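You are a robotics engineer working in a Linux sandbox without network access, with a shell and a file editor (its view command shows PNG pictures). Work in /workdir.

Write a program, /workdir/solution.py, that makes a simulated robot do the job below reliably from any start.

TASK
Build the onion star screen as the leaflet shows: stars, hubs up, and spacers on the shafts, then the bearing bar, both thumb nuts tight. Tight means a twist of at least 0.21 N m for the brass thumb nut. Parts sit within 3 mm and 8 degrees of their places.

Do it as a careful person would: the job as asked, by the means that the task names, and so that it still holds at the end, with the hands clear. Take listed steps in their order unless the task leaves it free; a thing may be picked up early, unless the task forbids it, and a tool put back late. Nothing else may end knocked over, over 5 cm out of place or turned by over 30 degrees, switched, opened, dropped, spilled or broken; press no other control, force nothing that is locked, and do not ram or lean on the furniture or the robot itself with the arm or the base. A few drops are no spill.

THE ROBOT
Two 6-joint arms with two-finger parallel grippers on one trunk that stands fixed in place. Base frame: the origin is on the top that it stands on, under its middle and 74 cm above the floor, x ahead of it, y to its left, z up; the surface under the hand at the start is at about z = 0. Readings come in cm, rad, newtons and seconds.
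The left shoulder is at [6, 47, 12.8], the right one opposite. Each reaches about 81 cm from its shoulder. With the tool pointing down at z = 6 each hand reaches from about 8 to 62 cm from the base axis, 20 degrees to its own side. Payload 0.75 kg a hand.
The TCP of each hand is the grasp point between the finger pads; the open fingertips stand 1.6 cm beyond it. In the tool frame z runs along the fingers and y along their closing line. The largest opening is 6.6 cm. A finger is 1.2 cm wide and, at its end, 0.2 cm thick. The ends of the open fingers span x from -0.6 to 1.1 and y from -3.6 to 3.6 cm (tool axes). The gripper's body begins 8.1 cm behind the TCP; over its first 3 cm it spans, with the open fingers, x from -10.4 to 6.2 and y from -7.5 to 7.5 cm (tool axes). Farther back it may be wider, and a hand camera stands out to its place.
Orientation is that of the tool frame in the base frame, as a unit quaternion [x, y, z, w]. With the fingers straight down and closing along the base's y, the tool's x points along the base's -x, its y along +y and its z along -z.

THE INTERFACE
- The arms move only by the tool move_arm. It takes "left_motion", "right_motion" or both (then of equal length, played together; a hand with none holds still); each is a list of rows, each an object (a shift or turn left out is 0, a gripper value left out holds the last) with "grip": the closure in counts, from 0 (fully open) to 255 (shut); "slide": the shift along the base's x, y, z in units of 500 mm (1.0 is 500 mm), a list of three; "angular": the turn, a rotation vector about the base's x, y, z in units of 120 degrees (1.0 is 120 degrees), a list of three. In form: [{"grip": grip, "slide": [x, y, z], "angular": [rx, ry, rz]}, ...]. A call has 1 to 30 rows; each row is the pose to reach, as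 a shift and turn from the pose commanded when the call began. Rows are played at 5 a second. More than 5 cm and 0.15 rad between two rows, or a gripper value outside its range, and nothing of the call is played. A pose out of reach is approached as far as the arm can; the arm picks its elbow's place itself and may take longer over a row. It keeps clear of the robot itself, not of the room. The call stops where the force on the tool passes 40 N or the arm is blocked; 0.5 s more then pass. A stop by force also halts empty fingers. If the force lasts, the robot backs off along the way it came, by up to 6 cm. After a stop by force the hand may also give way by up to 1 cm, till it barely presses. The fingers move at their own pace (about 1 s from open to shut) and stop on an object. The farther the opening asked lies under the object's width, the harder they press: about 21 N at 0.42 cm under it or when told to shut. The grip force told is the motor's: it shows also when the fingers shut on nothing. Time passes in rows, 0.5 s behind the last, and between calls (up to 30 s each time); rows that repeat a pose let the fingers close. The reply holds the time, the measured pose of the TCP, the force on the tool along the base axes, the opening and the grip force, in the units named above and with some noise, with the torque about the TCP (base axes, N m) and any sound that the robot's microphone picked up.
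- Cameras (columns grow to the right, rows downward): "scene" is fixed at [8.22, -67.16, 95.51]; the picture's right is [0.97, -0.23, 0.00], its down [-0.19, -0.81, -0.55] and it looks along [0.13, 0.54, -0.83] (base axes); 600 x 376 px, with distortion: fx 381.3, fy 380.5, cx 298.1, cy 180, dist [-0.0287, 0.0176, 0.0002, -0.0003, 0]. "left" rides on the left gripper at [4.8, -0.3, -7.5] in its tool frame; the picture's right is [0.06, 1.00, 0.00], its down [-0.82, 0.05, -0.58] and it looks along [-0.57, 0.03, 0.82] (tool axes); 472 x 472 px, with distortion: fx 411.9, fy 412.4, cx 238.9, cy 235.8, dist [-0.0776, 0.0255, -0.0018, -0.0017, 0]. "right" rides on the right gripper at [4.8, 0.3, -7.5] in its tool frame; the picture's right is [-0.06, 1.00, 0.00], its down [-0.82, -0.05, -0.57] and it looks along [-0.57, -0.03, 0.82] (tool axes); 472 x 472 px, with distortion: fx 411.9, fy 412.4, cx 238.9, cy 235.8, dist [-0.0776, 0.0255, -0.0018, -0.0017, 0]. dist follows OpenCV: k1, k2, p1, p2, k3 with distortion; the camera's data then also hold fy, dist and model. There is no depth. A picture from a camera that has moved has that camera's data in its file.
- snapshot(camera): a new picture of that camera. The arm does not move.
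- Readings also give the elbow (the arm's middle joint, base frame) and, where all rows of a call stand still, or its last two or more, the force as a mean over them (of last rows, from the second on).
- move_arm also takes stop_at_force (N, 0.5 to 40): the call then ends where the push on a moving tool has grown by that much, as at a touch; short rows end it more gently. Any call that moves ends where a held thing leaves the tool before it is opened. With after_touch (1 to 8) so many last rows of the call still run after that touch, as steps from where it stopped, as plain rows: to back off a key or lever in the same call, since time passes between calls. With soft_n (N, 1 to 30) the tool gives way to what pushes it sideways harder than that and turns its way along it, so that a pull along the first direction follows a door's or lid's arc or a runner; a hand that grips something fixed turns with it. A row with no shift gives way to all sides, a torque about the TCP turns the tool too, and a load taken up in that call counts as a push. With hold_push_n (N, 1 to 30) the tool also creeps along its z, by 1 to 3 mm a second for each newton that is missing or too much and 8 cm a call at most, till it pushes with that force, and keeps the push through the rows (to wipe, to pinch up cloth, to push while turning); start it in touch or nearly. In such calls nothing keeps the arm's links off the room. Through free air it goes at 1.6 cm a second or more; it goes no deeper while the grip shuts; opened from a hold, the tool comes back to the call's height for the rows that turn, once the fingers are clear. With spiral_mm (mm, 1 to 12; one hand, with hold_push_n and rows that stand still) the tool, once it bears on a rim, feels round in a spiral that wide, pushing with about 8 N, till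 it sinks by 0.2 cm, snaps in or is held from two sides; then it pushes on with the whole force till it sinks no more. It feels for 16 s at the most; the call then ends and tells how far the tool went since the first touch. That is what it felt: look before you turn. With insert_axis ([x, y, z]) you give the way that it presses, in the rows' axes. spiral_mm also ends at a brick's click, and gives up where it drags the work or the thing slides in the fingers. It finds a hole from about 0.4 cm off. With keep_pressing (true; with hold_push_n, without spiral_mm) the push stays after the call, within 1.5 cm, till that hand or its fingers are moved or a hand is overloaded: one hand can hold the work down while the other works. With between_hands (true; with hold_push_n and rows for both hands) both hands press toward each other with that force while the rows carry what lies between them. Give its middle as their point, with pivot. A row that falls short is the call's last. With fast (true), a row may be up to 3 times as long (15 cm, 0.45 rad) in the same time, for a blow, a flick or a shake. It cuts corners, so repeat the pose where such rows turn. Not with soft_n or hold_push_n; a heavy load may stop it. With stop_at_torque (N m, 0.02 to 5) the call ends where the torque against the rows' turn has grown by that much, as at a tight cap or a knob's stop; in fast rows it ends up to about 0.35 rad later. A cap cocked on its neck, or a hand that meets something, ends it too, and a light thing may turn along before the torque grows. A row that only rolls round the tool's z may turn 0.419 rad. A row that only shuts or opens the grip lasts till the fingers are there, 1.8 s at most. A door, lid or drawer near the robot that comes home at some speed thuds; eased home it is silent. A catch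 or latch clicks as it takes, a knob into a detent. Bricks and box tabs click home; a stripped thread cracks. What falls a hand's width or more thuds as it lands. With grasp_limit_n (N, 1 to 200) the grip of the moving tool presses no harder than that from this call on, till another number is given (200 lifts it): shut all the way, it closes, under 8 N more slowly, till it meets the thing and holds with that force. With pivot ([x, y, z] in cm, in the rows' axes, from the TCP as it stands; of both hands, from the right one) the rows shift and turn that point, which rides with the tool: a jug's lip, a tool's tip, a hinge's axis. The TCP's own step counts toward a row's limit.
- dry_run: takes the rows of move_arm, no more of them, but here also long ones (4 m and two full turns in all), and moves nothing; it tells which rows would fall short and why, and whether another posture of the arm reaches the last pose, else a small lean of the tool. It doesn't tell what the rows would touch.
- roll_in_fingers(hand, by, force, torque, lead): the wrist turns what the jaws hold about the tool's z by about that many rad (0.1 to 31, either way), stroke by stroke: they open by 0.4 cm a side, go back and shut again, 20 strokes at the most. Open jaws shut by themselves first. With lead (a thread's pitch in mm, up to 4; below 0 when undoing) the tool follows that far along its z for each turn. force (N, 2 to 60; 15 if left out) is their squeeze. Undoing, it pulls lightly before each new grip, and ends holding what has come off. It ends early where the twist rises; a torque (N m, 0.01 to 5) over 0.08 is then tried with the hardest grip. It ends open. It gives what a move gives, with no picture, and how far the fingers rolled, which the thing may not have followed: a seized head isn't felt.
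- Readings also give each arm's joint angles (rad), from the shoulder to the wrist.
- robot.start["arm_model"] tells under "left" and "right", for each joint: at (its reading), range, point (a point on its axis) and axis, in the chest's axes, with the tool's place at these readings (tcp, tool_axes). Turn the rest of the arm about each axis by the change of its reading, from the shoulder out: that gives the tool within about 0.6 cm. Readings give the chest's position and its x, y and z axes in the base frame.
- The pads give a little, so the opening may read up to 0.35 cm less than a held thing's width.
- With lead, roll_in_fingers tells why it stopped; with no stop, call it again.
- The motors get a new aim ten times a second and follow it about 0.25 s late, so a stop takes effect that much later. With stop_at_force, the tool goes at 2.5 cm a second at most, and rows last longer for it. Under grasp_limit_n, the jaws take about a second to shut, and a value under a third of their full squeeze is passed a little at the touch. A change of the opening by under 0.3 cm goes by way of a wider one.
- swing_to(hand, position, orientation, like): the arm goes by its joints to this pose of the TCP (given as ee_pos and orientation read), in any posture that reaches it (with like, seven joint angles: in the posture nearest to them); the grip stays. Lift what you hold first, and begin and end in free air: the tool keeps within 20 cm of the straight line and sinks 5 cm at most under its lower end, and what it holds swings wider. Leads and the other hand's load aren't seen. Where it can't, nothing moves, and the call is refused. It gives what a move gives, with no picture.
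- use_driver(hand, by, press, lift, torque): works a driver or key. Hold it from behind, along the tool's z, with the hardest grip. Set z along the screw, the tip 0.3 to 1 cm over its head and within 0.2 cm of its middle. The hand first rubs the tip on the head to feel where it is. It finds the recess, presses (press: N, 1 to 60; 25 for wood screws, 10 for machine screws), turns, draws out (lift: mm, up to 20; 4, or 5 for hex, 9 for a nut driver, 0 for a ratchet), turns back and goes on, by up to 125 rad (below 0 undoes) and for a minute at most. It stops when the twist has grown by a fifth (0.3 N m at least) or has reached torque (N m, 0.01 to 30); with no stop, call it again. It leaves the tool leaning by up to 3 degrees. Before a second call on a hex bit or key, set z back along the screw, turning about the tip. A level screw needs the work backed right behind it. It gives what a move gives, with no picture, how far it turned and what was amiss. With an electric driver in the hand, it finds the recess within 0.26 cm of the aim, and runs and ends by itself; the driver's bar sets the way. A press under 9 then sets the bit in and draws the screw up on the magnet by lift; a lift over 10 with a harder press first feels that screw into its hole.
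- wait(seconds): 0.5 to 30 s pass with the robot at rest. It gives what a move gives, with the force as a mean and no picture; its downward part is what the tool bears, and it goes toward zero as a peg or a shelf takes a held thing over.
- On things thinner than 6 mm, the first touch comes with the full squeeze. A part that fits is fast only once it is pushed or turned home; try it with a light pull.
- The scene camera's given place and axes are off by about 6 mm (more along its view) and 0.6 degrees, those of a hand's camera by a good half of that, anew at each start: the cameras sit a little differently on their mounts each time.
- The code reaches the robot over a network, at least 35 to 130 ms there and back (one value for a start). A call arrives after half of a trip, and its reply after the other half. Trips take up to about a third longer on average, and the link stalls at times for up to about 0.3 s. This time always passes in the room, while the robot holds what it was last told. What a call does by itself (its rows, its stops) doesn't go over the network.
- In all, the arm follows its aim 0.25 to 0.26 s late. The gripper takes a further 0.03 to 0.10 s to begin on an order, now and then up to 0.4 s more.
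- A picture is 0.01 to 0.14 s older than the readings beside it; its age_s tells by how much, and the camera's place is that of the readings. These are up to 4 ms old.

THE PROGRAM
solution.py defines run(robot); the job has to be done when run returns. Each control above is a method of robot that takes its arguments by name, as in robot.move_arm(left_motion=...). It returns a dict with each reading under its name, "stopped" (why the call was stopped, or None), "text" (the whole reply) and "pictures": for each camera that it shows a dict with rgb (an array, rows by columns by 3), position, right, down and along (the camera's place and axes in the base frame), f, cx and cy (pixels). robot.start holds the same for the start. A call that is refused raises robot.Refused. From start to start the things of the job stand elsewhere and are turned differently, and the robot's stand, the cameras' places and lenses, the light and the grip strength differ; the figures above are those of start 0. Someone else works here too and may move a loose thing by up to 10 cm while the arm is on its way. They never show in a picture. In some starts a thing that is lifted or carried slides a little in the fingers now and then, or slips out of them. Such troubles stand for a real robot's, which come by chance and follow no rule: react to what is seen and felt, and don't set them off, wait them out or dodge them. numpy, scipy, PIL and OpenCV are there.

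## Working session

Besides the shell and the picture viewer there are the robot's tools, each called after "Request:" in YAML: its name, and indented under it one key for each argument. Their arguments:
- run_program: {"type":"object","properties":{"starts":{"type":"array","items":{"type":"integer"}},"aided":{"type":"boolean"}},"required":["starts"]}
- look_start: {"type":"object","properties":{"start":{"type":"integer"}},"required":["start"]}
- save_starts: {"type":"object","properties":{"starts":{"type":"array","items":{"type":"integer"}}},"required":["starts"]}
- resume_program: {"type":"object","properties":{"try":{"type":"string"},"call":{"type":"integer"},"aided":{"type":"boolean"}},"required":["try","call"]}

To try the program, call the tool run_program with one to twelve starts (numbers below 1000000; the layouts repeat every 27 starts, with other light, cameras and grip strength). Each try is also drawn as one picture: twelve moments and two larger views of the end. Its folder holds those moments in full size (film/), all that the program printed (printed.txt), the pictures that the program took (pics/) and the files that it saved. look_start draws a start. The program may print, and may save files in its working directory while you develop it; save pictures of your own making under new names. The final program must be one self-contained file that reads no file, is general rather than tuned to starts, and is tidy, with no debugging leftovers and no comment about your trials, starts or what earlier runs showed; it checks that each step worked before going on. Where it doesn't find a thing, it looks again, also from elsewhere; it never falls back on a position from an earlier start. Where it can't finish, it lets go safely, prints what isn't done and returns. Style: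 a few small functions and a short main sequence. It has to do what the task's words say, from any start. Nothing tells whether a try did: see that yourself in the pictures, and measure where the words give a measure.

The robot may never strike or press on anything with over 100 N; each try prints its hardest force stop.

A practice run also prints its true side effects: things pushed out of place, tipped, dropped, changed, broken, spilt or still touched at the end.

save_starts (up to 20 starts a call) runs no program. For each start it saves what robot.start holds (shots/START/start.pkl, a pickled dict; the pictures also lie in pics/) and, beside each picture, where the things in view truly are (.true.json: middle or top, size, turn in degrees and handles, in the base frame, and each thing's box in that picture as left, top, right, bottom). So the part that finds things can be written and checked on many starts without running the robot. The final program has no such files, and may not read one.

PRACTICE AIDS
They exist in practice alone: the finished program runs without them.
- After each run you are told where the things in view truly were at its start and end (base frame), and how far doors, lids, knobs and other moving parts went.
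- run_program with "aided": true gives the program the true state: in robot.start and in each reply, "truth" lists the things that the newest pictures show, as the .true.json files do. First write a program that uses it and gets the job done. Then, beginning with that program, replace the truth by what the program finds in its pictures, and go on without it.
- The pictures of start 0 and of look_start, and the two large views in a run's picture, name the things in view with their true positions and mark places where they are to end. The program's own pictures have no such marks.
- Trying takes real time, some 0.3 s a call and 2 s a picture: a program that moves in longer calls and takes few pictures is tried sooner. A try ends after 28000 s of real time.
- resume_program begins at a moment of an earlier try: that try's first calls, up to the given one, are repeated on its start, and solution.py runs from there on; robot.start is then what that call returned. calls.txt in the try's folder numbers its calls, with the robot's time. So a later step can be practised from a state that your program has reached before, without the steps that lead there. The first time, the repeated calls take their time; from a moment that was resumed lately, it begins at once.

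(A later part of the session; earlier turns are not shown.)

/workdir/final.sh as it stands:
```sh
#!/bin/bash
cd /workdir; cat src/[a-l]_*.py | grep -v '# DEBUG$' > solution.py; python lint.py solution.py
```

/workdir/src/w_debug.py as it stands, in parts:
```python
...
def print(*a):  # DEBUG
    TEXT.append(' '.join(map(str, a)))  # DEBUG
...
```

View /workdir/view/a.png

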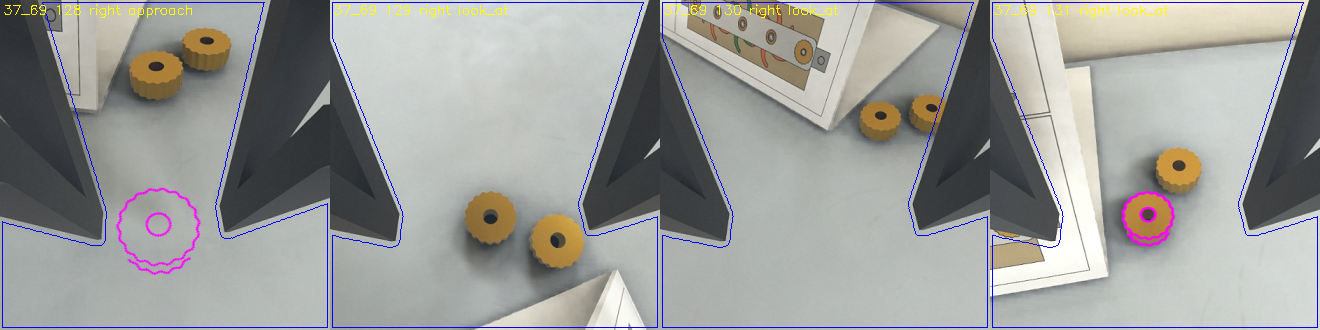

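```bash
cd /workdir && export OMP_NUM_THREADS=1 && cp -r src bak/src_1430 && ./final.sh && grep -n "DEBUG\|dbg\|pickle\|open(\|truth\|SHOW\|CHECK" solution.py; awk 'length>120' solution.py | wc -l; grep -n "print(\|#" solution.py | cut -c1-140; md5sum solution.py; tail -50 solution.py
```

```text
unused local bar_outline ['_eye']
unused []
undefined set()
1595 lines 159 functions
0
20:# ---------------------------------------------------------------- poses (4 x 4, in cm and rad)
85:# ---------------------------------------------------------------- kinematics
114:# ---------------------------------------------------------------- fitting outlines to pictures
115:# An outline is an array of edge points. Each row holds a place, the edge's direction and the
116:# colour that is stronger on its left as the camera sees it (ANY where that isn't known).
269:# ---------------------------------------------------------------- the kit
270:# Each thing has its origin under its middle. Hexagons have a corner on x; frame and bar run along y.
377:# ---------------------------------------------------------------- one arm
522:# ---------------------------------------------------------------- finding things by colour and shape
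720:# ---------------------------------------------------------------- calibration on the empty frame
779:# ---------------------------------------------------------------- what stands where
922:# ---------------------------------------------------------------- choosing how to take a part
1093:# ---------------------------------------------------------------- looking around
1224:# ---------------------------------------------------------------- taking and carrying a part
1337:# ---------------------------------------------------------------- fitting a part
1339:SEATED, TIGHT = 0.15, 0.3  # N m
1486:# ---------------------------------------------------------------- the job
1570:            print(f"Trying again: {trouble}.")
1586:        print("Not done: the frame wasn't found, so nothing is built.")
1594:        print("Not done: still to be fitted are", ", ".join(seat.kind.name for seat in seats))
0b53784d0e6b605b25a1e7a96e247062  solution.py
        if arm.holding:
            arm.shunned.append(arm.pose())
            put_back(bench, plan)
        raise


def fill(bench, seat):
    """Get a part onto the seat, going on from whatever is seen after any trouble. False if that doesn't succeed."""
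    plan, patience, confirm = None, 16, screw_down if seat.kind is NUT else check_seat
    while patience > 0:
        patience -= 1
        try:
            if seat.kind not in bench.missing():
                plan = first_of(plans_for(bench, seat))
                if plan is None:
                    bench.forget_around(seat.kind)
                    raise Trouble(f"no {seat.kind.name} can be reached")
                carry_out(bench, plan)
            elif plan and plan.seat is seat and confirm(bench, plan.arm, seat):
                bench.fitted.append(Part(seat.kind, seat.pose))
                return True
            else:
                seek(bench)
                patience -= 3 * (seat.kind in bench.missing())
        except Trouble as trouble:
            print(f"Trying again: {trouble}.")
            bench.busy.shunned += [bench.busy.pose()] + ([plan.grasp] if plan else [])
    return False


def prepare(arms):
    """Survey the bench, from other places if that doesn't work. None if the frame isn't found."""
    for offset in (shift(), shift(-2, 0, 3), shift(2, 0, 2)):
        with suppress(Trouble):
            return survey(arms, offset)
    return None


def run(robot):
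    bench = prepare([Arm(robot, "left"), Arm(robot, "right")])
    if bench is None:
        print("Not done: the frame wasn't found, so nothing is built.")
        return
    seats = seats_of(bench.frame)
    while seats and fill(bench, seats[0]):
        seats.pop(0)
    with suppress(Trouble):
        park(bench)
    if seats:
        print("Not done: still to be fitted are", ", ".join(seat.kind.name for seat in seats))
```

Request:
run_program:
  starts: [74,75,76,77,78,79,80,81,82,83,84,85]

```text
start 74: the program ran to its end; ended at 1324 s after 702 calls; force stops 0; side effects: none; picture: runs/038_start74/film.png
truly, at the start (base frame, cm): cleaning star middle [24.3, 39.5, 1.1], turned 176.0 degrees; hex spacer middle [41.8, 2.7, 1.1], turned 13.0 degrees; cleaning star middle [15.2, -5.7, 1.1], turned -20.0 degrees; hex spacer middle [21.4, 5.6, 1.1], turned -93.0 degrees; cleaning star middle [31.2, 27.0, 1.1], turned 137.0 degrees; hex spacer middle [18.8, -18.7, 1.1], turned 44.0 degrees; cleaning star middle [39.1, -29.8, 1.1], turned -85.0 degrees; hex spacer middle [36.4, -10.3, 1.1], turned -61.0 degrees; cleaning star middle [9.2, 12.9, 1.1], turned -43.0 degrees; hex spacer middle [40.1, 11.9, 1.1], turned -38.0 degrees; cleaning star middle [30.1, -45.8, 1.1], turned -11.0 degrees; hex spacer middle [47.2, -24.9, 1.1], turned 35.0 degrees; cleaning star middle [36.2, -19.9, 1.1], turned 83.0 degrees; hex spacer middle [28.0, -15.8, 1.1], turned 51.0 degrees; cleaning star middle [35.0, 40.3, 1.1], turned 8.0 degrees; bearing bar middle [44.5, 29.5, 1.8], turned -90.0 degrees
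truly, at the end (base frame, cm): cleaning star middle [27.5, 9.9, 7.3], turned 150.0 degrees; cleaning star middle [27.5, -1.9, 11.6], turned -30.0 degrees; hex spacer middle [27.5, 4.0, 2.9], turned -87.0 degrees; cleaning star middle [27.5, 4.0, 5.1], turned 90.0 degrees; cleaning star middle [27.5, -1.9, 2.9], turned -30.0 degrees; hex spacer middle [27.5, 9.9, 9.4], turned -90.0 degrees; cleaning star middle [27.5, 9.9, 11.6], turned -29.0 degrees; hex spacer middle [27.5, 9.9, 5.1], turned -90.0 degrees; cleaning star middle [27.5, 4.0, 9.4], turned 31.0 degrees; cleaning star middle [27.5, -1.9, 7.3], turned 89.0 degrees; cleaning star middle [27.5, 9.9, 2.9], turned -30.0 degrees; bearing bar middle [27.5, 4.1, 13.4], turned -90.0 degrees; brass thumb nut middle [27.5, -7.8, 14.6], turned 39.0 degrees; brass thumb nut middle [27.5, 15.8, 14.6], turned -44.0 degrees; wooden rest middle [44.5, 29.5, 0.7], turned -90.0 degrees

start 75: the program ran to its end; ended at 1383 s after 716 calls; force stops 0; side effects: none; picture: runs/038_start75/film.png
truly, at the start (base frame, cm): cleaning star middle [21.6, 38.6, 1.1], turned 70.0 degrees; hex spacer middle [36.4, -10.1, 1.1], turned -102.0 degrees; cleaning star middle [16.8, -26.8, 1.1], turned 116.0 degrees; hex spacer middle [45.5, -10.9, 1.1], turned 98.0 degrees; cleaning star middle [22.9, 25.7, 1.1], turned -106.0 degrees; hex spacer middle [43.5, 0.8, 1.1], turned -174.0 degrees; cleaning star middle [38.6, -50.0, 1.1], turned -11.0 degrees; hex spacer middle [20.9, 10.2, 1.1], turned -172.0 degrees; cleaning star middle [9.0, 11.7, 1.1], turned 169.0 degrees; hex spacer middle [21.0, -4.6, 1.1], turned 72.0 degrees; cleaning star middle [23.8, -44.0, 1.1], turned 165.0 degrees; hex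 spacer middle [13.0, -6.2, 1.1], turned 62.0 degrees; cleaning star middle [39.7, -27.8, 1.1], turned -36.0 degrees; hex spacer middle [30.3, -21.0, 1.1], turned -97.0 degrees; cleaning star middle [36.5, 39.8, 1.1], turned -106.0 degrees; bearing bar middle [44.5, 19.5, 1.8], turned -90.0 degrees
truly, at the end (base frame, cm): cleaning star middle [27.5, -0.1, 7.3], turned 150.0 degrees; cleaning star middle [27.5, -11.9, 11.6], turned 91.0 degrees; cleaning star middle [27.5, -6.0, 5.1], turned -90.0 degrees; cleaning star middle [27.5, -11.9, 2.9], turned -30.0 degrees; cleaning star middle [27.5, -0.1, 11.6], turned -149.0 degrees; cleaning star middle [27.5, -6.0, 9.4], turned -150.0 degrees; cleaning star middle [27.5, -11.9, 7.3], turned -30.0 degrees; cleaning star middle [27.5, -0.1, 2.9], turned -151.0 degrees; bearing bar middle [27.4, -5.9, 13.4], turned -90.0 degrees; brass thumb nut middle [27.5, -17.8, 14.6], turned 79.0 degrees; brass thumb nut middle [27.5, 5.8, 14.6], turned 99.0 degrees; wooden rest middle [44.5, 19.5, 0.7], turned -90.0 degrees
Trying again: the spacer has moved.
Trying again: the spacer isn't as it was.

start 76: the program ran to its end; ended at 1297 s after 692 calls; force stops 0; side effects: none; picture: runs/038_start76/film.png
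truly, at the start (base frame, cm): cleaning star middle [18.2, 20.8, 1.1], turned 78.0 degrees; hex spacer middle [42.3, -31.8, 1.1], turned -155.0 degrees; cleaning star middle [3.2, -15.1, 1.1], turned 110.0 degrees; hex spacer middle [57.9, -31.3, 1.1], turned -166.0 degrees; cleaning star middle [30.2, 16.3, 1.1], turned 5.0 degrees; hex spacer middle [11.9, -23.7, 1.1], turned -111.0 degrees; cleaning star middle [35.1, -47.3, 1.1], turned -17.0 degrees; hex spacer middle [40.3, -14.8, 1.1], turned -21.0 degrees; cleaning star middle [13.0, -1.4, 1.1], turned -161.0 degrees; hex spacer middle [35.8, 0.2, 1.1], turned -47.0 degrees; cleaning star middle [22.7, -47.7, 1.1], turned 130.0 degrees; cleaning star middle [32.4, -31.9, 1.1], turned 31.0 degrees; hex spacer middle [34.8, -15.6, 1.1], turned 12.0 degrees; cleaning star middle [30.5, 29.1, 1.1], turned -118.0 degrees; bearing bar middle [43.6, 20.0, 1.8], turned -92.0 degrees; brass thumb nut middle [44.2, -9.0, 0.8], turned 70.0 degrees
truly, at the end (base frame, cm): cleaning star middle [27.5, -0.1, 7.3], turned 91.0 degrees; cleaning star middle [27.5, -11.9, 11.6], turned 90.0 degrees; cleaning star middle [27.5, -6.0, 5.1], turned -30.0 degrees; cleaning star middle [27.5, -0.1, 11.6], turned -94.0 degrees; cleaning star middle [27.5, -6.0, 9.4], turned -151.0 degrees; hex spacer middle [27.5, -0.1, 5.1], turned 90.0 degrees; cleaning star middle [27.5, -0.1, 2.9], turned -150.0 degrees; bearing bar middle [27.5, -6.0, 13.4], turned -90.0 degrees; brass thumb nut middle [27.5, 5.8, 14.6], turned 73.0 degrees; wooden rest middle [43.6, 20.0, 0.7], turned -92.0 degrees

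start 77: the program ran to its end; ended at 1408 s after 719 calls; force stops 0; side effects: none; picture: runs/038_start77/film.png
truly, at the start (base frame, cm): cleaning star middle [23.0, 18.2, 1.1], turned -87.0 degrees; hex spacer middle [23.2, 3.7, 1.1], turned -104.0 degrees; cleaning star middle [20.4, -21.5, 1.1], turned -65.0 degrees; hex spacer middle [44.5, 6.2, 1.1], turned -5.0 degrees; cleaning star middle [7.0, 32.3, 1.1], turned 80.0 degrees; hex spacer middle [45.5, -28.6, 1.1], turned -27.0 degrees; cleaning star middle [37.1, -43.1, 1.1], turned -3.0 degrees; hex spacer middle [16.7, 1.0, 1.1], turned -151.0 degrees; cleaning star middle [34.4, 23.4, 1.1], turned 77.0 degrees; hex spacer middle [33.2, -13.9, 1.1], turned -146.0 degrees; cleaning star middle [25.3, -35.1, 1.1], turned 30.0 degrees; hex spacer middle [42.8, -4.2, 1.1], turned -92.0 degrees; cleaning star middle [34.8, -23.2, 1.1], turned 106.0 degrees; hex spacer middle [48.7, -21.4, 1.1], turned 124.0 degrees; cleaning star middle [20.7, 41.9, 1.1], turned 114.0 degrees; bearing bar middle [46.5, 36.2, 1.8], turned -100.0 degrees
truly, at the end (base frame, cm): cleaning star middle [32.5, 9.9, 11.6], turned -89.0 degrees; hex spacer middle [32.5, 4.0, 2.9], turned -150.0 degrees; cleaning star middle [32.5, -1.9, 11.6], turned -91.0 degrees; cleaning star middle [32.5, 4.0, 5.1], turned -30.0 degrees; cleaning star middle [32.5, -1.9, 2.9], turned 30.0 degrees; cleaning star middle [32.5, 9.9, 7.3], turned 28.0 degrees; cleaning star middle [32.5, 4.0, 9.4], turned 90.0 degrees; hex spacer middle [32.5, 9.9, 9.4], turned -90.0 degrees; cleaning star middle [32.5, -1.9, 7.3], turned 150.0 degrees; cleaning star middle [32.5, 9.9, 2.9], turned 30.0 degrees; bearing bar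 middle [32.4, 4.0, 13.4], turned -90.0 degrees; brass thumb nut middle [32.5, 15.8, 14.6], turned 78.0 degrees; brass thumb nut middle [32.5, -7.8, 14.6], turned 39.0 degrees; wooden rest middle [46.5, 36.2, 0.7], turned -100.0 degrees
Trying again: the spacer isn't as it was.

start 78: the program ran to its end; ended at 1398 s after 740 calls; force stops 0; side effects: none; picture: runs/038_start78/film.png
truly, at the start (base frame, cm): cleaning star middle [15.9, 29.0, 1.1], turned 140.0 degrees; hex spacer middle [25.7, 2.8, 1.1], turned 21.0 degrees; cleaning star middle [20.6, -27.7, 1.1], turned 108.0 degrees; hex spacer middle [41.9, 7.9, 1.1], turned 58.0 degrees; cleaning star middle [34.4, 21.5, 1.1], turned -76.0 degrees; hex spacer middle [49.1, -17.4, 1.1], turned 107.0 degrees; cleaning star middle [40.8, -48.2, 1.1], turned -20.0 degrees; hex spacer middle [57.1, -35.0, 1.1], turned -45.0 degrees; cleaning star middle [11.8, -1.2, 1.1], turned -173.0 degrees; hex spacer middle [24.5, -14.0, 1.1], turned 126.0 degrees; cleaning star middle [29.0, -40.8, 1.1], turned -112.0 degrees; hex spacer middle [64.8, 20.7, 1.1], turned 11.0 degrees; cleaning star middle [37.2, -22.8, 1.1], turned -82.0 degrees; hex spacer middle [49.5, -23.2, 1.1], turned 153.0 degrees; cleaning star middle [38.9, 36.0, 1.1], turned 111.0 degrees; bearing bar middle [49.1, 21.0, 1.8], turned -89.0 degrees
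truly, at the end (base frame, cm): cleaning star middle [32.5, -0.1, 7.3], turned -151.0 degrees; hex spacer middle [32.5, -0.1, 9.4], turned 31.0 degrees; cleaning star middle [32.5, -6.0, 5.1], turned -90.0 degrees; cleaning star middle [32.5, -11.9, 2.9], turned 30.0 degrees; cleaning star middle [32.5, -0.1, 11.6], turned -90.0 degrees; cleaning star middle [32.5, -6.0, 9.4], turned -91.0 degrees; hex spacer middle [32.5, -0.1, 5.1], turned 29.0 degrees; hex spacer middle [32.5, -6.0, 11.6], turned -150.0 degrees; cleaning star middle [32.5, -0.1, 2.9], turned 90.0 degrees; bearing bar middle [32.5, -5.9, 13.4], turned -90.0 degrees; brass thumb nut middle [32.5, 5.8, 14.6], turned 159.0 degrees; wooden rest middle [49.1, 21.0, 0.7], turned -89.0 degrees

start 79: the program ran to its end; ended at 1355 s after 751 calls; force stops 0; side effects: none; picture: runs/038_start79/film.png
truly, at the start (base frame, cm): cleaning star middle [34.1, 26.4, 1.1], turned 64.0 degrees; hex spacer middle [43.9, -8.1, 1.1], turned -162.0 degrees; cleaning star middle [47.5, -49.7, 1.1], turned -31.0 degrees; hex spacer middle [42.2, 2.2, 1.1], turned 63.0 degrees; cleaning star middle [37.1, 14.8, 1.1], turned -8.0 degrees; hex spacer middle [22.6, -8.3, 1.1], turned -36.0 degrees; cleaning star middle [54.3, -35.5, 1.1], turned -160.0 degrees; hex spacer middle [28.3, -24.4, 1.1], turned -48.0 degrees; cleaning star middle [15.3, 4.7, 1.1], turned -11.0 degrees; hex spacer middle [25.6, 6.4, 1.1], turned -137.0 degrees; cleaning star middle [19.5, -36.2, 1.1], turned -85.0 degrees; cleaning star middle [39.2, -27.9, 1.1], turned 56.0 degrees; hex spacer middle [50.1, -20.0, 1.1], turned 155.0 degrees; cleaning star middle [37.7, 40.7, 1.1], turned 113.0 degrees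; bearing bar middle [49.5, 19.5, 1.8], turned -90.0 degrees; brass thumb nut middle [20.3, -28.7, 0.8], turned 13.0 degrees
truly, at the end (base frame, cm): cleaning star middle [32.5, -0.1, 7.3], turned 32.0 degrees; cleaning star middle [32.5, -11.9, 2.9], turned 30.0 degrees; cleaning star middle [32.5, -6.0, 5.1], turned -30.0 degrees; cleaning star middle [32.5, -11.9, 7.3], turned -90.0 degrees; cleaning star middle [32.5, -0.1, 11.6], turned -29.0 degrees; hex spacer middle [32.5, -11.9, 5.1], turned -150.0 degrees; cleaning star middle [32.5, -6.0, 9.4], turned -90.0 degrees; cleaning star middle [32.5, -11.9, 11.6], turned 90.0 degrees; cleaning star middle [32.5, -0.1, 2.9], turned 90.0 degrees; bearing bar middle [32.5, -6.1, 13.4], turned -90.0 degrees; brass thumb nut middle [32.5, -17.8, 14.6], turned -22.0 degrees; brass thumb nut middle [32.5, 5.8, 14.6], turned -1.0 degrees; wooden rest middle [49.5, 19.5, 0.7], turned -90.0 degrees

start 80: the program ran to its end; ended at 1398 s after 725 calls; force stops 0; side effects: none; picture: runs/038_start80/film.png
truly, at the start (base frame, cm): cleaning star middle [14.1, 33.2, 1.1], turned -167.0 degrees; hex spacer middle [24.9, -3.8, 1.1], turned -87.0 degrees; cleaning star middle [20.7, -31.2, 1.1], turned -123.0 degrees; hex spacer middle [19.4, -1.0, 1.1], turned -110.0 degrees; cleaning star middle [36.3, 21.8, 1.1], turned 168.0 degrees; hex spacer middle [40.6, 3.1, 1.1], turned -127.0 degrees; cleaning star middle [43.1, -44.7, 1.1], turned -61.0 degrees; hex spacer middle [54.7, -33.2, 1.1], turned 2.0 degrees; cleaning star middle [7.7, 13.6, 1.1], turned -29.0 degrees; hex spacer middle [39.5, -6.2, 1.1], turned 23.0 degrees; cleaning star middle [26.9, -46.2, 1.1], turned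 -115.0 degrees; hex spacer middle [16.8, -12.4, 1.1], turned 86.0 degrees; cleaning star middle [43.5, -24.9, 1.1], turned 176.0 degrees; hex spacer middle [40.9, -14.6, 1.1], turned 158.0 degrees; cleaning star middle [29.1, 37.8, 1.1], turned -19.0 degrees; bearing bar middle [48.8, 19.7, 1.8], turned -93.0 degrees
truly, at the end (base frame, cm): cleaning star middle [32.5, -0.1, 7.3], turned 30.0 degrees; hex spacer middle [32.5, -0.1, 9.4], turned -89.0 degrees; hex spacer middle [32.5, -0.1, 5.1], turned 149.0 degrees; cleaning star middle [32.5, -11.9, 2.9], turned -30.0 degrees; cleaning star middle [32.5, -0.1, 11.6], turned -30.0 degrees; cleaning star middle [32.5, -6.0, 9.4], turned -29.0 degrees; hex spacer middle [32.5, -6.0, 11.6], turned 88.0 degrees; cleaning star middle [32.5, -11.9, 11.6], turned -149.0 degrees; cleaning star middle [32.5, -0.1, 2.9], turned -30.0 degrees; bearing bar middle [32.4, -6.0, 13.4], turned -90.0 degrees; brass thumb nut middle [32.5, 5.8, 14.6], turned -82.0 degrees; wooden rest middle [48.8, 19.7, 0.7], turned -93.0 degrees
Trying again: the spacer has moved.
Trying again: the spacer isn't as it was.

start 81: the program ran to its end; ended at 1356 s after 723 calls; force stops 0; side effects: none; picture: runs/038_start81/film.png
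truly, at the start (base frame, cm): cleaning star middle [13.8, 24.6, 1.1], turned 81.0 degrees; hex spacer middle [38.9, -20.4, 1.1], turned 113.0 degrees; cleaning star middle [9.7, -13.1, 1.1], turned 162.0 degrees; hex spacer middle [23.1, -5.9, 1.1], turned 88.0 degrees; cleaning star middle [30.4, 19.3, 1.1], turned -176.0 degrees; hex spacer middle [42.6, -12.5, 1.1], turned -20.0 degrees; cleaning star middle [47.2, -47.1, 1.1], turned -90.0 degrees; hex spacer middle [48.2, -11.1, 1.1], turned -115.0 degrees; cleaning star middle [14.0, 4.1, 1.1], turned 159.0 degrees; hex spacer middle [57.5, 27.0, 1.1], turned -88.0 degrees; cleaning star middle [35.0, -45.3, 1.1], turned -33.0 degrees; hex spacer middle [47.2, -29.2, 1.1], turned 58.0 degrees; cleaning star middle [27.0, -28.5, 1.1], turned 58.0 degrees; hex spacer middle [39.3, -1.6, 1.1], turned -29.0 degrees; cleaning star middle [32.9, 34.0, 1.1], turned 151.0 degrees; bearing bar middle [48.8, 21.7, 1.8], turned -90.0 degrees
truly, at the end (base frame, cm): cleaning star middle [32.5, -0.1, 7.3], turned 150.0 degrees; cleaning star middle [32.5, -11.9, 11.6], turned 150.0 degrees; hex spacer middle [32.5, -6.0, 2.9], turned 30.0 degrees; cleaning star middle [32.5, -6.0, 5.1], turned 150.0 degrees; hex spacer middle [32.5, -0.1, 9.4], turned 29.0 degrees; cleaning star middle [32.5, -11.9, 2.9], turned -30.0 degrees; cleaning star middle [32.5, -0.1, 11.6], turned 150.0 degrees; hex spacer middle [32.5, -0.1, 5.1], turned -150.0 degrees; cleaning star middle [32.5, -6.0, 9.4], turned 31.0 degrees; cleaning star middle [32.5, -11.9, 7.3], turned 89.0 degrees; cleaning star middle [32.5, -0.1, 2.9], turned 90.0 degrees; bearing bar middle [32.4, -5.9, 13.4], turned -90.0 degrees; brass thumb nut middle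 [32.5, 5.8, 14.6], turned 38.0 degrees; brass thumb nut middle [32.5, -17.8, 14.6], turned 118.0 degrees; wooden rest middle [48.8, 21.7, 0.7], turned -90.0 degrees

start 82: the program ran to its end; ended at 1411 s after 733 calls; force stops 0; side effects: none; picture: runs/038_start82/film.png
truly, at the start (base frame, cm): cleaning star middle [20.0, 41.5, 1.1], turned -28.0 degrees; hex spacer middle [23.1, -3.3, 1.1], turned 95.0 degrees; cleaning star middle [54.7, -31.7, 1.1], turned 148.0 degrees; hex spacer middle [40.2, -3.2, 1.1], turned 166.0 degrees; cleaning star middle [38.5, 24.5, 1.1], turned 46.0 degrees; hex spacer middle [16.5, -9.1, 1.1], turned 78.0 degrees; cleaning star middle [33.9, -35.6, 1.1], turned 119.0 degrees; hex spacer middle [40.9, 6.0, 1.1], turned 24.0 degrees; cleaning star middle [18.4, 19.9, 1.1], turned -140.0 degrees; hex spacer middle [28.9, 19.2, 1.1], turned 79.0 degrees; cleaning star middle [8.3, -20.5, 1.1], turned 147.0 degrees; hex spacer middle [42.5, 13.4, 1.1], turned -97.0 degrees; cleaning star middle [37.3, -17.9, 1.1], turned -104.0 degrees; hex spacer middle [47.7, -16.2, 1.1], turned -137.0 degrees; cleaning star middle [34.3, 38.6, 1.1], turned -7.0 degrees; bearing bar middle [49.2, 28.8, 1.8], turned -92.0 degrees
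truly, at the end (base frame, cm): cleaning star middle [32.5, 9.9, 2.9], turned -90.0 degrees; cleaning star middle [32.5, -1.9, 7.3], turned -150.0 degrees; cleaning star middle [32.5, 4.0, 5.1], turned 30.0 degrees; cleaning star middle [32.5, -1.9, 2.9], turned 150.0 degrees; cleaning star middle [32.5, 9.9, 11.6], turned -149.0 degrees; hex spacer middle [32.5, 9.9, 5.1], turned 150.0 degrees; cleaning star middle [32.5, 4.0, 9.4], turned 150.0 degrees; cleaning star middle [32.5, -1.9, 11.6], turned -90.0 degrees; cleaning star middle [32.5, 9.9, 7.3], turned -90.0 degrees; bearing bar middle [32.5, 4.0, 13.4], turned -90.0 degrees; brass thumb nut middle [32.5, 15.8, 14.6], turned -121.0 degrees; brass thumb nut middle [32.5, -7.8, 14.6], turned 99.0 degrees; wooden rest middle [49.2, 28.8, 0.7], turned -92.0 degrees
Trying again: the arm was stopped on its way.

start 83: the program ran to its end; ended at 1337 s after 706 calls; force stops 0; side effects: none; picture: runs/038_start83/film.png
truly, at the start (base frame, cm): cleaning star middle [10.3, 22.2, 1.1], turned 172.0 degrees; hex spacer middle [17.2, -7.8, 1.1], turned 108.0 degrees; cleaning star middle [27.5, -25.9, 1.1], turned -34.0 degrees; hex spacer middle [22.7, 17.2, 1.1], turned 103.0 degrees; cleaning star middle [34.8, 14.6, 1.1], turned -12.0 degrees; hex spacer middle [43.5, 1.2, 1.1], turned 58.0 degrees; cleaning star middle [38.5, -44.1, 1.1], turned -92.0 degrees; hex spacer middle [18.2, -22.7, 1.1], turned 21.0 degrees; cleaning star middle [20.7, 7.2, 1.1], turned -40.0 degrees; hex spacer middle [41.5, -16.1, 1.1], turned -125.0 degrees; cleaning star middle [11.6, -34.3, 1.1], turned -151.0 degrees; hex spacer middle [23.6, -10.9, 1.1], turned -158.0 degrees; cleaning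 star middle [45.1, -27.5, 1.1], turned -52.0 degrees; hex spacer middle [50.7, 0.3, 1.1], turned 104.0 degrees; cleaning star middle [29.6, 26.1, 1.1], turned 3.0 degrees; bearing bar middle [48.6, 19.7, 1.8], turned -93.0 degrees
truly, at the end (base frame, cm): cleaning star middle [32.5, -0.1, 7.3], turned 150.0 degrees; cleaning star middle [32.5, -11.9, 11.6], turned -30.0 degrees; hex spacer middle [32.5, -0.1, 5.1], turned 88.0 degrees; cleaning star middle [32.5, -6.0, 5.1], turned -30.0 degrees; hex spacer middle [32.5, -0.1, 9.4], turned 86.0 degrees; cleaning star middle [32.5, -11.9, 2.9], turned -30.0 degrees; cleaning star middle [32.5, -0.1, 11.6], turned -30.0 degrees; cleaning star middle [32.5, -6.0, 9.4], turned -90.0 degrees; cleaning star middle [32.5, -11.9, 7.3], turned -31.0 degrees; cleaning star middle [32.5, -0.1, 2.9], turned -30.0 degrees; bearing bar middle [32.6, -6.0, 13.4], turned -90.0 degrees; brass thumb nut middle [32.5, -17.8, 14.6], turned 139.0 degrees; brass thumb nut middle [32.5, 5.8, 14.6], turned 35.0 degrees; wooden rest middle [48.6, 19.7, 0.7], turned -93.0 degrees

start 84: the program ran to its end; ended at 1454 s after 741 calls; force stops 0; side effects: none; picture: runs/038_start84/film.png
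truly, at the start (base frame, cm): cleaning star middle [15.1, 31.1, 1.1], turned -48.0 degrees; hex spacer middle [40.8, -23.1, 1.1], turned -42.0 degrees; cleaning star middle [20.6, -34.1, 1.1], turned -116.0 degrees; hex spacer middle [40.1, -6.9, 1.1], turned -138.0 degrees; cleaning star middle [37.4, 15.2, 1.1], turned -79.0 degrees; hex spacer middle [28.4, 10.4, 1.1], turned -67.0 degrees; cleaning star middle [48.3, -42.2, 1.1], turned -166.0 degrees; hex spacer middle [58.8, -31.2, 1.1], turned -83.0 degrees; cleaning star middle [9.9, 12.7, 1.1], turned -116.0 degrees; hex spacer middle [43.0, -17.6, 1.1], turned -75.0 degrees; cleaning star middle [33.7, -41.3, 1.1], turned -161.0 degrees; hex spacer middle [40.5, 6.3, 1.1], turned -7.0 degrees; cleaning star middle [20.5, -16.0, 1.1], turned 166.0 degrees; hex spacer middle [50.1, -18.1, 1.1], turned 80.0 degrees; cleaning star middle [30.4, 31.7, 1.1], turned 105.0 degrees; bearing bar middle [48.4, 18.2, 1.8], turned -91.0 degrees
truly, at the end (base frame, cm): cleaning star middle [32.5, -0.1, 7.3], turned 91.0 degrees; cleaning star middle [32.5, -11.9, 7.3], turned -90.0 degrees; cleaning star middle [32.5, -6.0, 5.1], turned -90.0 degrees; hex spacer middle [32.5, -0.1, 5.1], turned -90.0 degrees; cleaning star middle [32.5, -11.9, 2.9], turned -90.0 degrees; cleaning star middle [32.5, -0.1, 11.6], turned -90.0 degrees; cleaning star middle [32.5, -6.0, 9.4], turned -90.0 degrees; cleaning star middle [32.5, -11.9, 11.6], turned 151.0 degrees; hex spacer middle [32.5, -0.1, 9.5], turned 90.0 degrees; cleaning star middle [32.5, -0.1, 2.9], turned 90.0 degrees; bearing bar middle [32.5, -6.0, 13.4], turned -90.0 degrees; brass thumb nut middle [32.5, -17.8, 14.6], turned -82.0 degrees; brass thumb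 nut middle [32.5, 5.8, 14.6], turned -22.0 degrees; wooden rest middle [48.4, 18.2, 0.7], turned -91.0 degrees
Trying again: the spacer sits askew in the fingers.
Trying again: the spacer has moved.
Trying again: the spacer isn't as it was.

start 85: the program ran to its end; ended at 1386 s after 745 calls; force stops 0; side effects: none; picture: runs/038_start85/film.png
truly, at the start (base frame, cm): cleaning star middle [9.2, 20.2, 1.1], turned 6.0 degrees; hex spacer middle [28.8, 19.5, 1.1], turned 143.0 degrees; cleaning star middle [27.4, -16.8, 1.1], turned -8.0 degrees; hex spacer middle [35.8, -11.8, 1.1], turned -162.0 degrees; cleaning star middle [38.2, 20.8, 1.1], turned -42.0 degrees; hex spacer middle [26.4, -3.8, 1.1], turned -61.0 degrees; cleaning star middle [42.1, -35.6, 1.1], turned 39.0 degrees; hex spacer middle [37.8, -25.2, 1.1], turned -93.0 degrees; cleaning star middle [22.1, 10.0, 1.1], turned -81.0 degrees; hex spacer middle [49.0, 2.0, 1.1], turned -108.0 degrees; cleaning star middle [21.5, -34.1, 1.1], turned -59.0 degrees; hex spacer middle [38.1, -19.0, 1.1], turned -116.0 degrees; cleaning star middle [60.6, -29.2, 1.1], turned 128.0 degrees; hex spacer middle [47.4, -14.9, 1.1], turned 80.0 degrees; cleaning star middle [38.6, 45.8, 1.1], turned -164.0 degrees; bearing bar middle [49.5, 29.5, 1.8], turned -90.0 degrees
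truly, at the end (base frame, cm): cleaning star middle [32.5, 9.9, 7.3], turned 30.0 degrees; cleaning star middle [32.5, -1.9, 11.6], turned -30.0 degrees; cleaning star middle [32.5, 4.0, 5.1], turned -27.0 degrees; hex spacer middle [32.5, 4.0, 2.9], turned -28.0 degrees; cleaning star middle [32.5, 9.9, 11.6], turned -89.0 degrees; cleaning star middle [32.5, 4.0, 9.4], turned -30.0 degrees; hex spacer middle [32.5, 9.9, 9.4], turned 152.0 degrees; cleaning star middle [32.5, 9.9, 2.9], turned 150.0 degrees; bearing bar middle [32.4, 4.0, 13.4], turned -90.0 degrees; brass thumb nut middle [32.5, 15.8, 14.6], turned 177.0 degrees; wooden rest middle [49.5, 29.5, 0.7], turned -90.0 degrees
Trying again: the thumb nut sits askew in the fingers.
```

```bash
cd /workdir && cp solution.py bak/final_038.py && ls runs/038_start82 runs/038_start82/film; ls runs/038_start82/pics | wc -l; ls runs/038_start82/pics | head -8;  ls runs/038_start82/pics | tail -4; grep -v "move_arm$\|snapshot$" runs/038_start82/calls.txt | head; cat runs/038_start82/printed.txt; cat mg.py
```

```text
runs/038_start82:
calls.txt
film
film.png
pics
printed.txt
solution.py

runs/038_start82/film:
00_0s.png
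01_39s.png
02_76s.png
03_150s.png
04_222s.png
05_316s.png
06_497s.png
07_691s.png
08_901s.png
09_1053s.png
10_1230s.png
11_1411s.png
352
000_left.json
000_left.png
000_right.json
000_right.png
000_scene.json
000_scene.png
005_left.json
005_left.png
778_left.json
778_left.png
784_left.json
784_left.png
Trying again: the arm was stopped on its way.
import sys,cv2,numpy as np
# usage: mg.py out cols scale rot files...
out,cols,sc,rot=sys.argv[1],int(sys.argv[2]),float(sys.argv[3]),int(sys.argv[4])
ims=[]
for f in sys.argv[5:]:
    im=cv2.imread(f)
    if rot: im=im[::-1,::-1].copy()
    im=cv2.resize(im,None,fx=sc,fy=sc,interpolation=cv2.INTER_CUBIC if sc>1 else cv2.INTER_AREA)
    cv2.putText(im,f.split('/')[-1][:-4],(3,14),0,0.5,(0,255,255),1)
    ims.append(im)
h=max(i.shape[0] for i in ims);w=max(i.shape[1] for i in ims)
ims=[cv2.copyMakeBorder(i,0,h-i.shape[0],0,w-i.shape[1],cv2.BORDER_CONSTANT) for i in ims]
while len(ims)%cols: ims.append(np.zeros_like(ims[0]))
cv2.imwrite(out,np.vstack([np.hstack(ims[i:i+cols]) for i in range(0,len(ims),cols)]))
```

View /workdir/runs/038_start82/film.png

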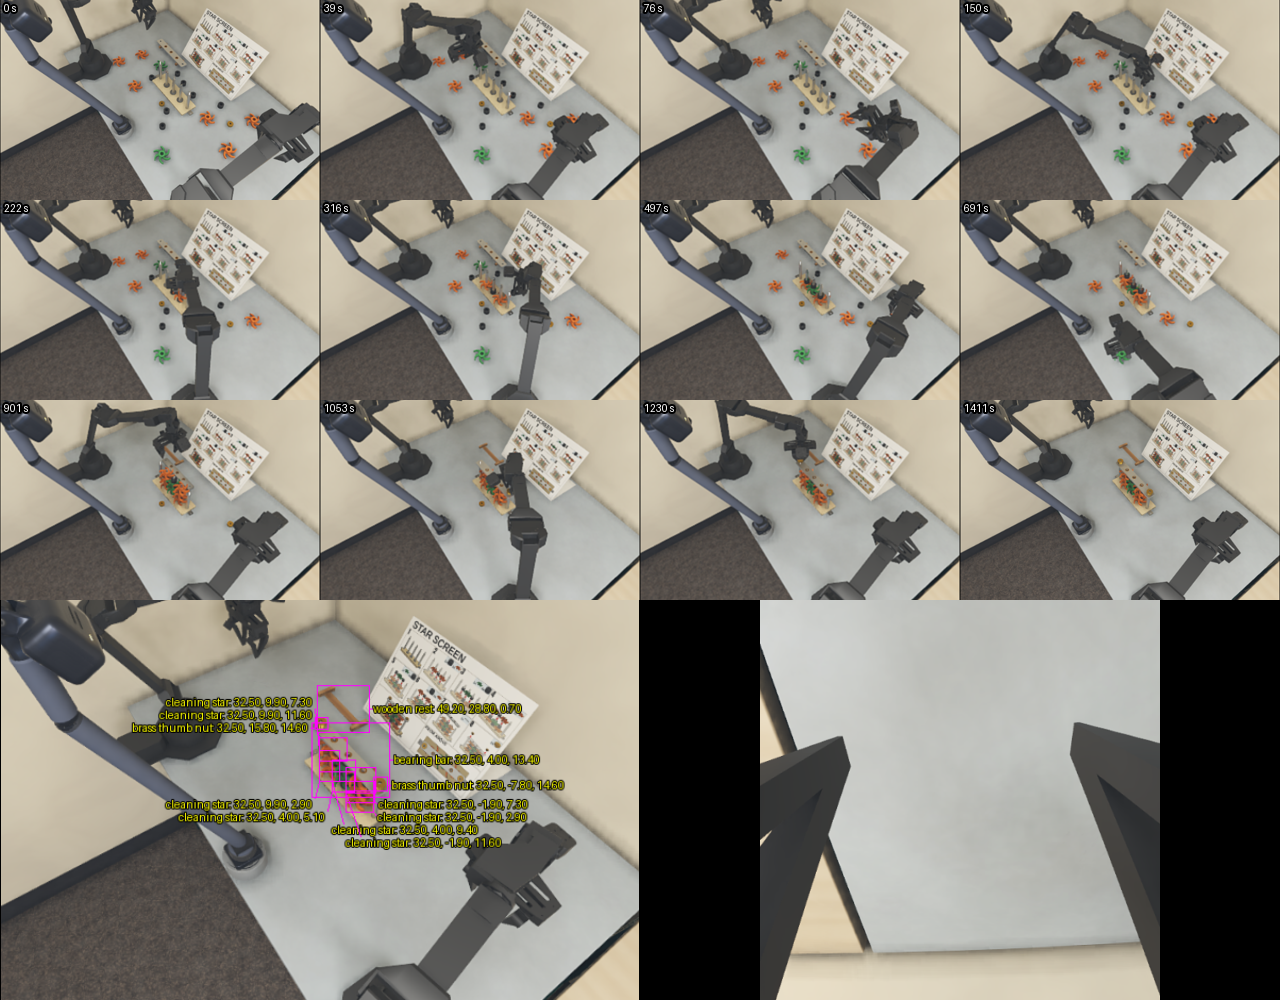

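```bash
cd /workdir && md5sum solution.py bak/final_038.py && ls runs | tail -15 && ls runs/038_start76 runs/038_start76/film && cat mg.py
```

```text
0b53784d0e6b605b25a1e7a96e247062  solution.py
0b53784d0e6b605b25a1e7a96e247062  bak/final_038.py
037_start71
037_start72
037_start73
038_start74
038_start75
038_start76
038_start77
038_start78
038_start79
038_start80
038_start81
038_start82
038_start83
038_start84
038_start85
runs/038_start76:
calls.txt
film
film.png
pics
printed.txt
solution.py

runs/038_start76/film:
00_0s.png
01_40s.png
02_76s.png
03_148s.png
04_214s.png
05_296s.png
06_458s.png
07_635s.png
08_831s.png
09_972s.png
10_1137s.png
11_1297s.png
import sys,cv2,numpy as np
# usage: mg.py out cols scale rot files...
out,cols,sc,rot=sys.argv[1],int(sys.argv[2]),float(sys.argv[3]),int(sys.argv[4])
ims=[]
for f in sys.argv[5:]:
    im=cv2.imread(f)
    if rot: im=im[::-1,::-1].copy()
    im=cv2.resize(im,None,fx=sc,fy=sc,interpolation=cv2.INTER_CUBIC if sc>1 else cv2.INTER_AREA)
    cv2.putText(im,f.split('/')[-1][:-4],(3,14),0,0.5,(0,255,255),1)
    ims.append(im)
h=max(i.shape[0] for i in ims);w=max(i.shape[1] for i in ims)
ims=[cv2.copyMakeBorder(i,0,h-i.shape[0],0,w-i.shape[1],cv2.BORDER_CONSTANT) for i in ims]
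while len(ims)%cols: ims.append(np.zeros_like(ims[0]))
cv2.imwrite(out,np.vstack([np.hstack(ims[i:i+cols]) for i in range(0,len(ims),cols)]))
```

```bash
cd /workdir && for s in 74 75 76 77 78 79 80 81 82 83 84 85; do echo "== $s"; cat runs/038_start$s/printed.txt; done
```

```text
== 74
== 75
Trying again: the spacer has moved.
Trying again: the spacer isn't as it was.
== 76
== 77
Trying again: the spacer isn't as it was.
== 78
== 79
== 80
Trying again: the spacer has moved.
Trying again: the spacer isn't as it was.
== 81
== 82
Trying again: the arm was stopped on its way.
== 83
== 84
Trying again: the spacer sits askew in the fingers.
Trying again: the spacer has moved.
Trying again: the spacer isn't as it was.
== 85
Trying again: the thumb nut sits askew in the fingers.
```

```bash
cd /workdir && python - <<'E'
import cv2,glob
for s in range(74,86):
    f=sorted(glob.glob(f'runs/038_start{s}/film/11_*'))[0]
    print(s,f,cv2.imread(f).shape, sorted(glob.glob(f'runs/038_start{s}/pics/*.png'))[-4:])
E
python mg.py view/a.png 3 0.9 0 runs/038_start*/film/11_*.png
```

```text
74 runs/038_start74/film/11_1324s.png (400, 640, 3) ['runs/038_start74/pics/734_left.png', 'runs/038_start74/pics/741_left.png', 'runs/038_start74/pics/747_left.png', 'runs/038_start74/pics/753_left.png']
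75 runs/038_start75/film/11_1383s.png (400, 640, 3) ['runs/038_start75/pics/748_left.png', 'runs/038_start75/pics/754_left.png', 'runs/038_start75/pics/760_left.png', 'runs/038_start75/pics/766_left.png']
76 runs/038_start76/film/11_1297s.png (400, 640, 3) ['runs/038_start76/pics/722_left.png', 'runs/038_start76/pics/729_left.png', 'runs/038_start76/pics/735_left.png', 'runs/038_start76/pics/743_left.png']
77 runs/038_start77/film/11_1408s.png (400, 640, 3) ['runs/038_start77/pics/750_left.png', 'runs/038_start77/pics/757_left.png', 'runs/038_start77/pics/764_left.png', 'runs/038_start77/pics/770_left.png']
78 runs/038_start78/film/11_1398s.png (400, 640, 3) ['runs/038_start78/pics/771_left.png', 'runs/038_start78/pics/778_left.png', 'runs/038_start78/pics/784_left.png', 'runs/038_start78/pics/792_left.png']
79 runs/038_start79/film/11_1355s.png (400, 640, 3) ['runs/038_start79/pics/784_left.png', 'runs/038_start79/pics/791_left.png', 'runs/038_start79/pics/797_left.png', 'runs/038_start79/pics/803_left.png']
80 runs/038_start80/film/11_1398s.png (400, 640, 3) ['runs/038_start80/pics/755_left.png', 'runs/038_start80/pics/762_left.png', 'runs/038_start80/pics/770_left.png', 'runs/038_start80/pics/776_left.png']
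81 runs/038_start81/film/11_1356s.png (400, 640, 3) ['runs/038_start81/pics/753_left.png', 'runs/038_start81/pics/760_left.png', 'runs/038_start81/pics/766_left.png', 'runs/038_start81/pics/773_left.png']
82 runs/038_start82/film/11_1411s.png (400, 640, 3) ['runs/038_start82/pics/766_left.png', 'runs/038_start82/pics/772_left.png', 'runs/038_start82/pics/778_left.png', 'runs/038_start82/pics/784_left.png']
83 runs/038_start83/film/11_1337s.png (400, 640, 3) ['runs/038_start83/pics/735_left.png', 'runs/038_start83/pics/742_left.png', 'runs/038_start83/pics/749_left.png', 'runs/038_start83/pics/757_left.png']
84 runs/038_start84/film/11_1454s.png (400, 640, 3) ['runs/038_start84/pics/767_left.png', 'runs/038_start84/pics/774_left.png', 'runs/038_start84/pics/785_left.png', 'runs/038_start84/pics/792_left.png']
85 runs/038_start85/film/11_1386s.png (400, 640, 3) ['runs/038_start85/pics/777_left.png', 'runs/038_start85/pics/783_left.png', 'runs/038_start85/pics/791_left.png', 'runs/038_start85/pics/797_left.png']
```

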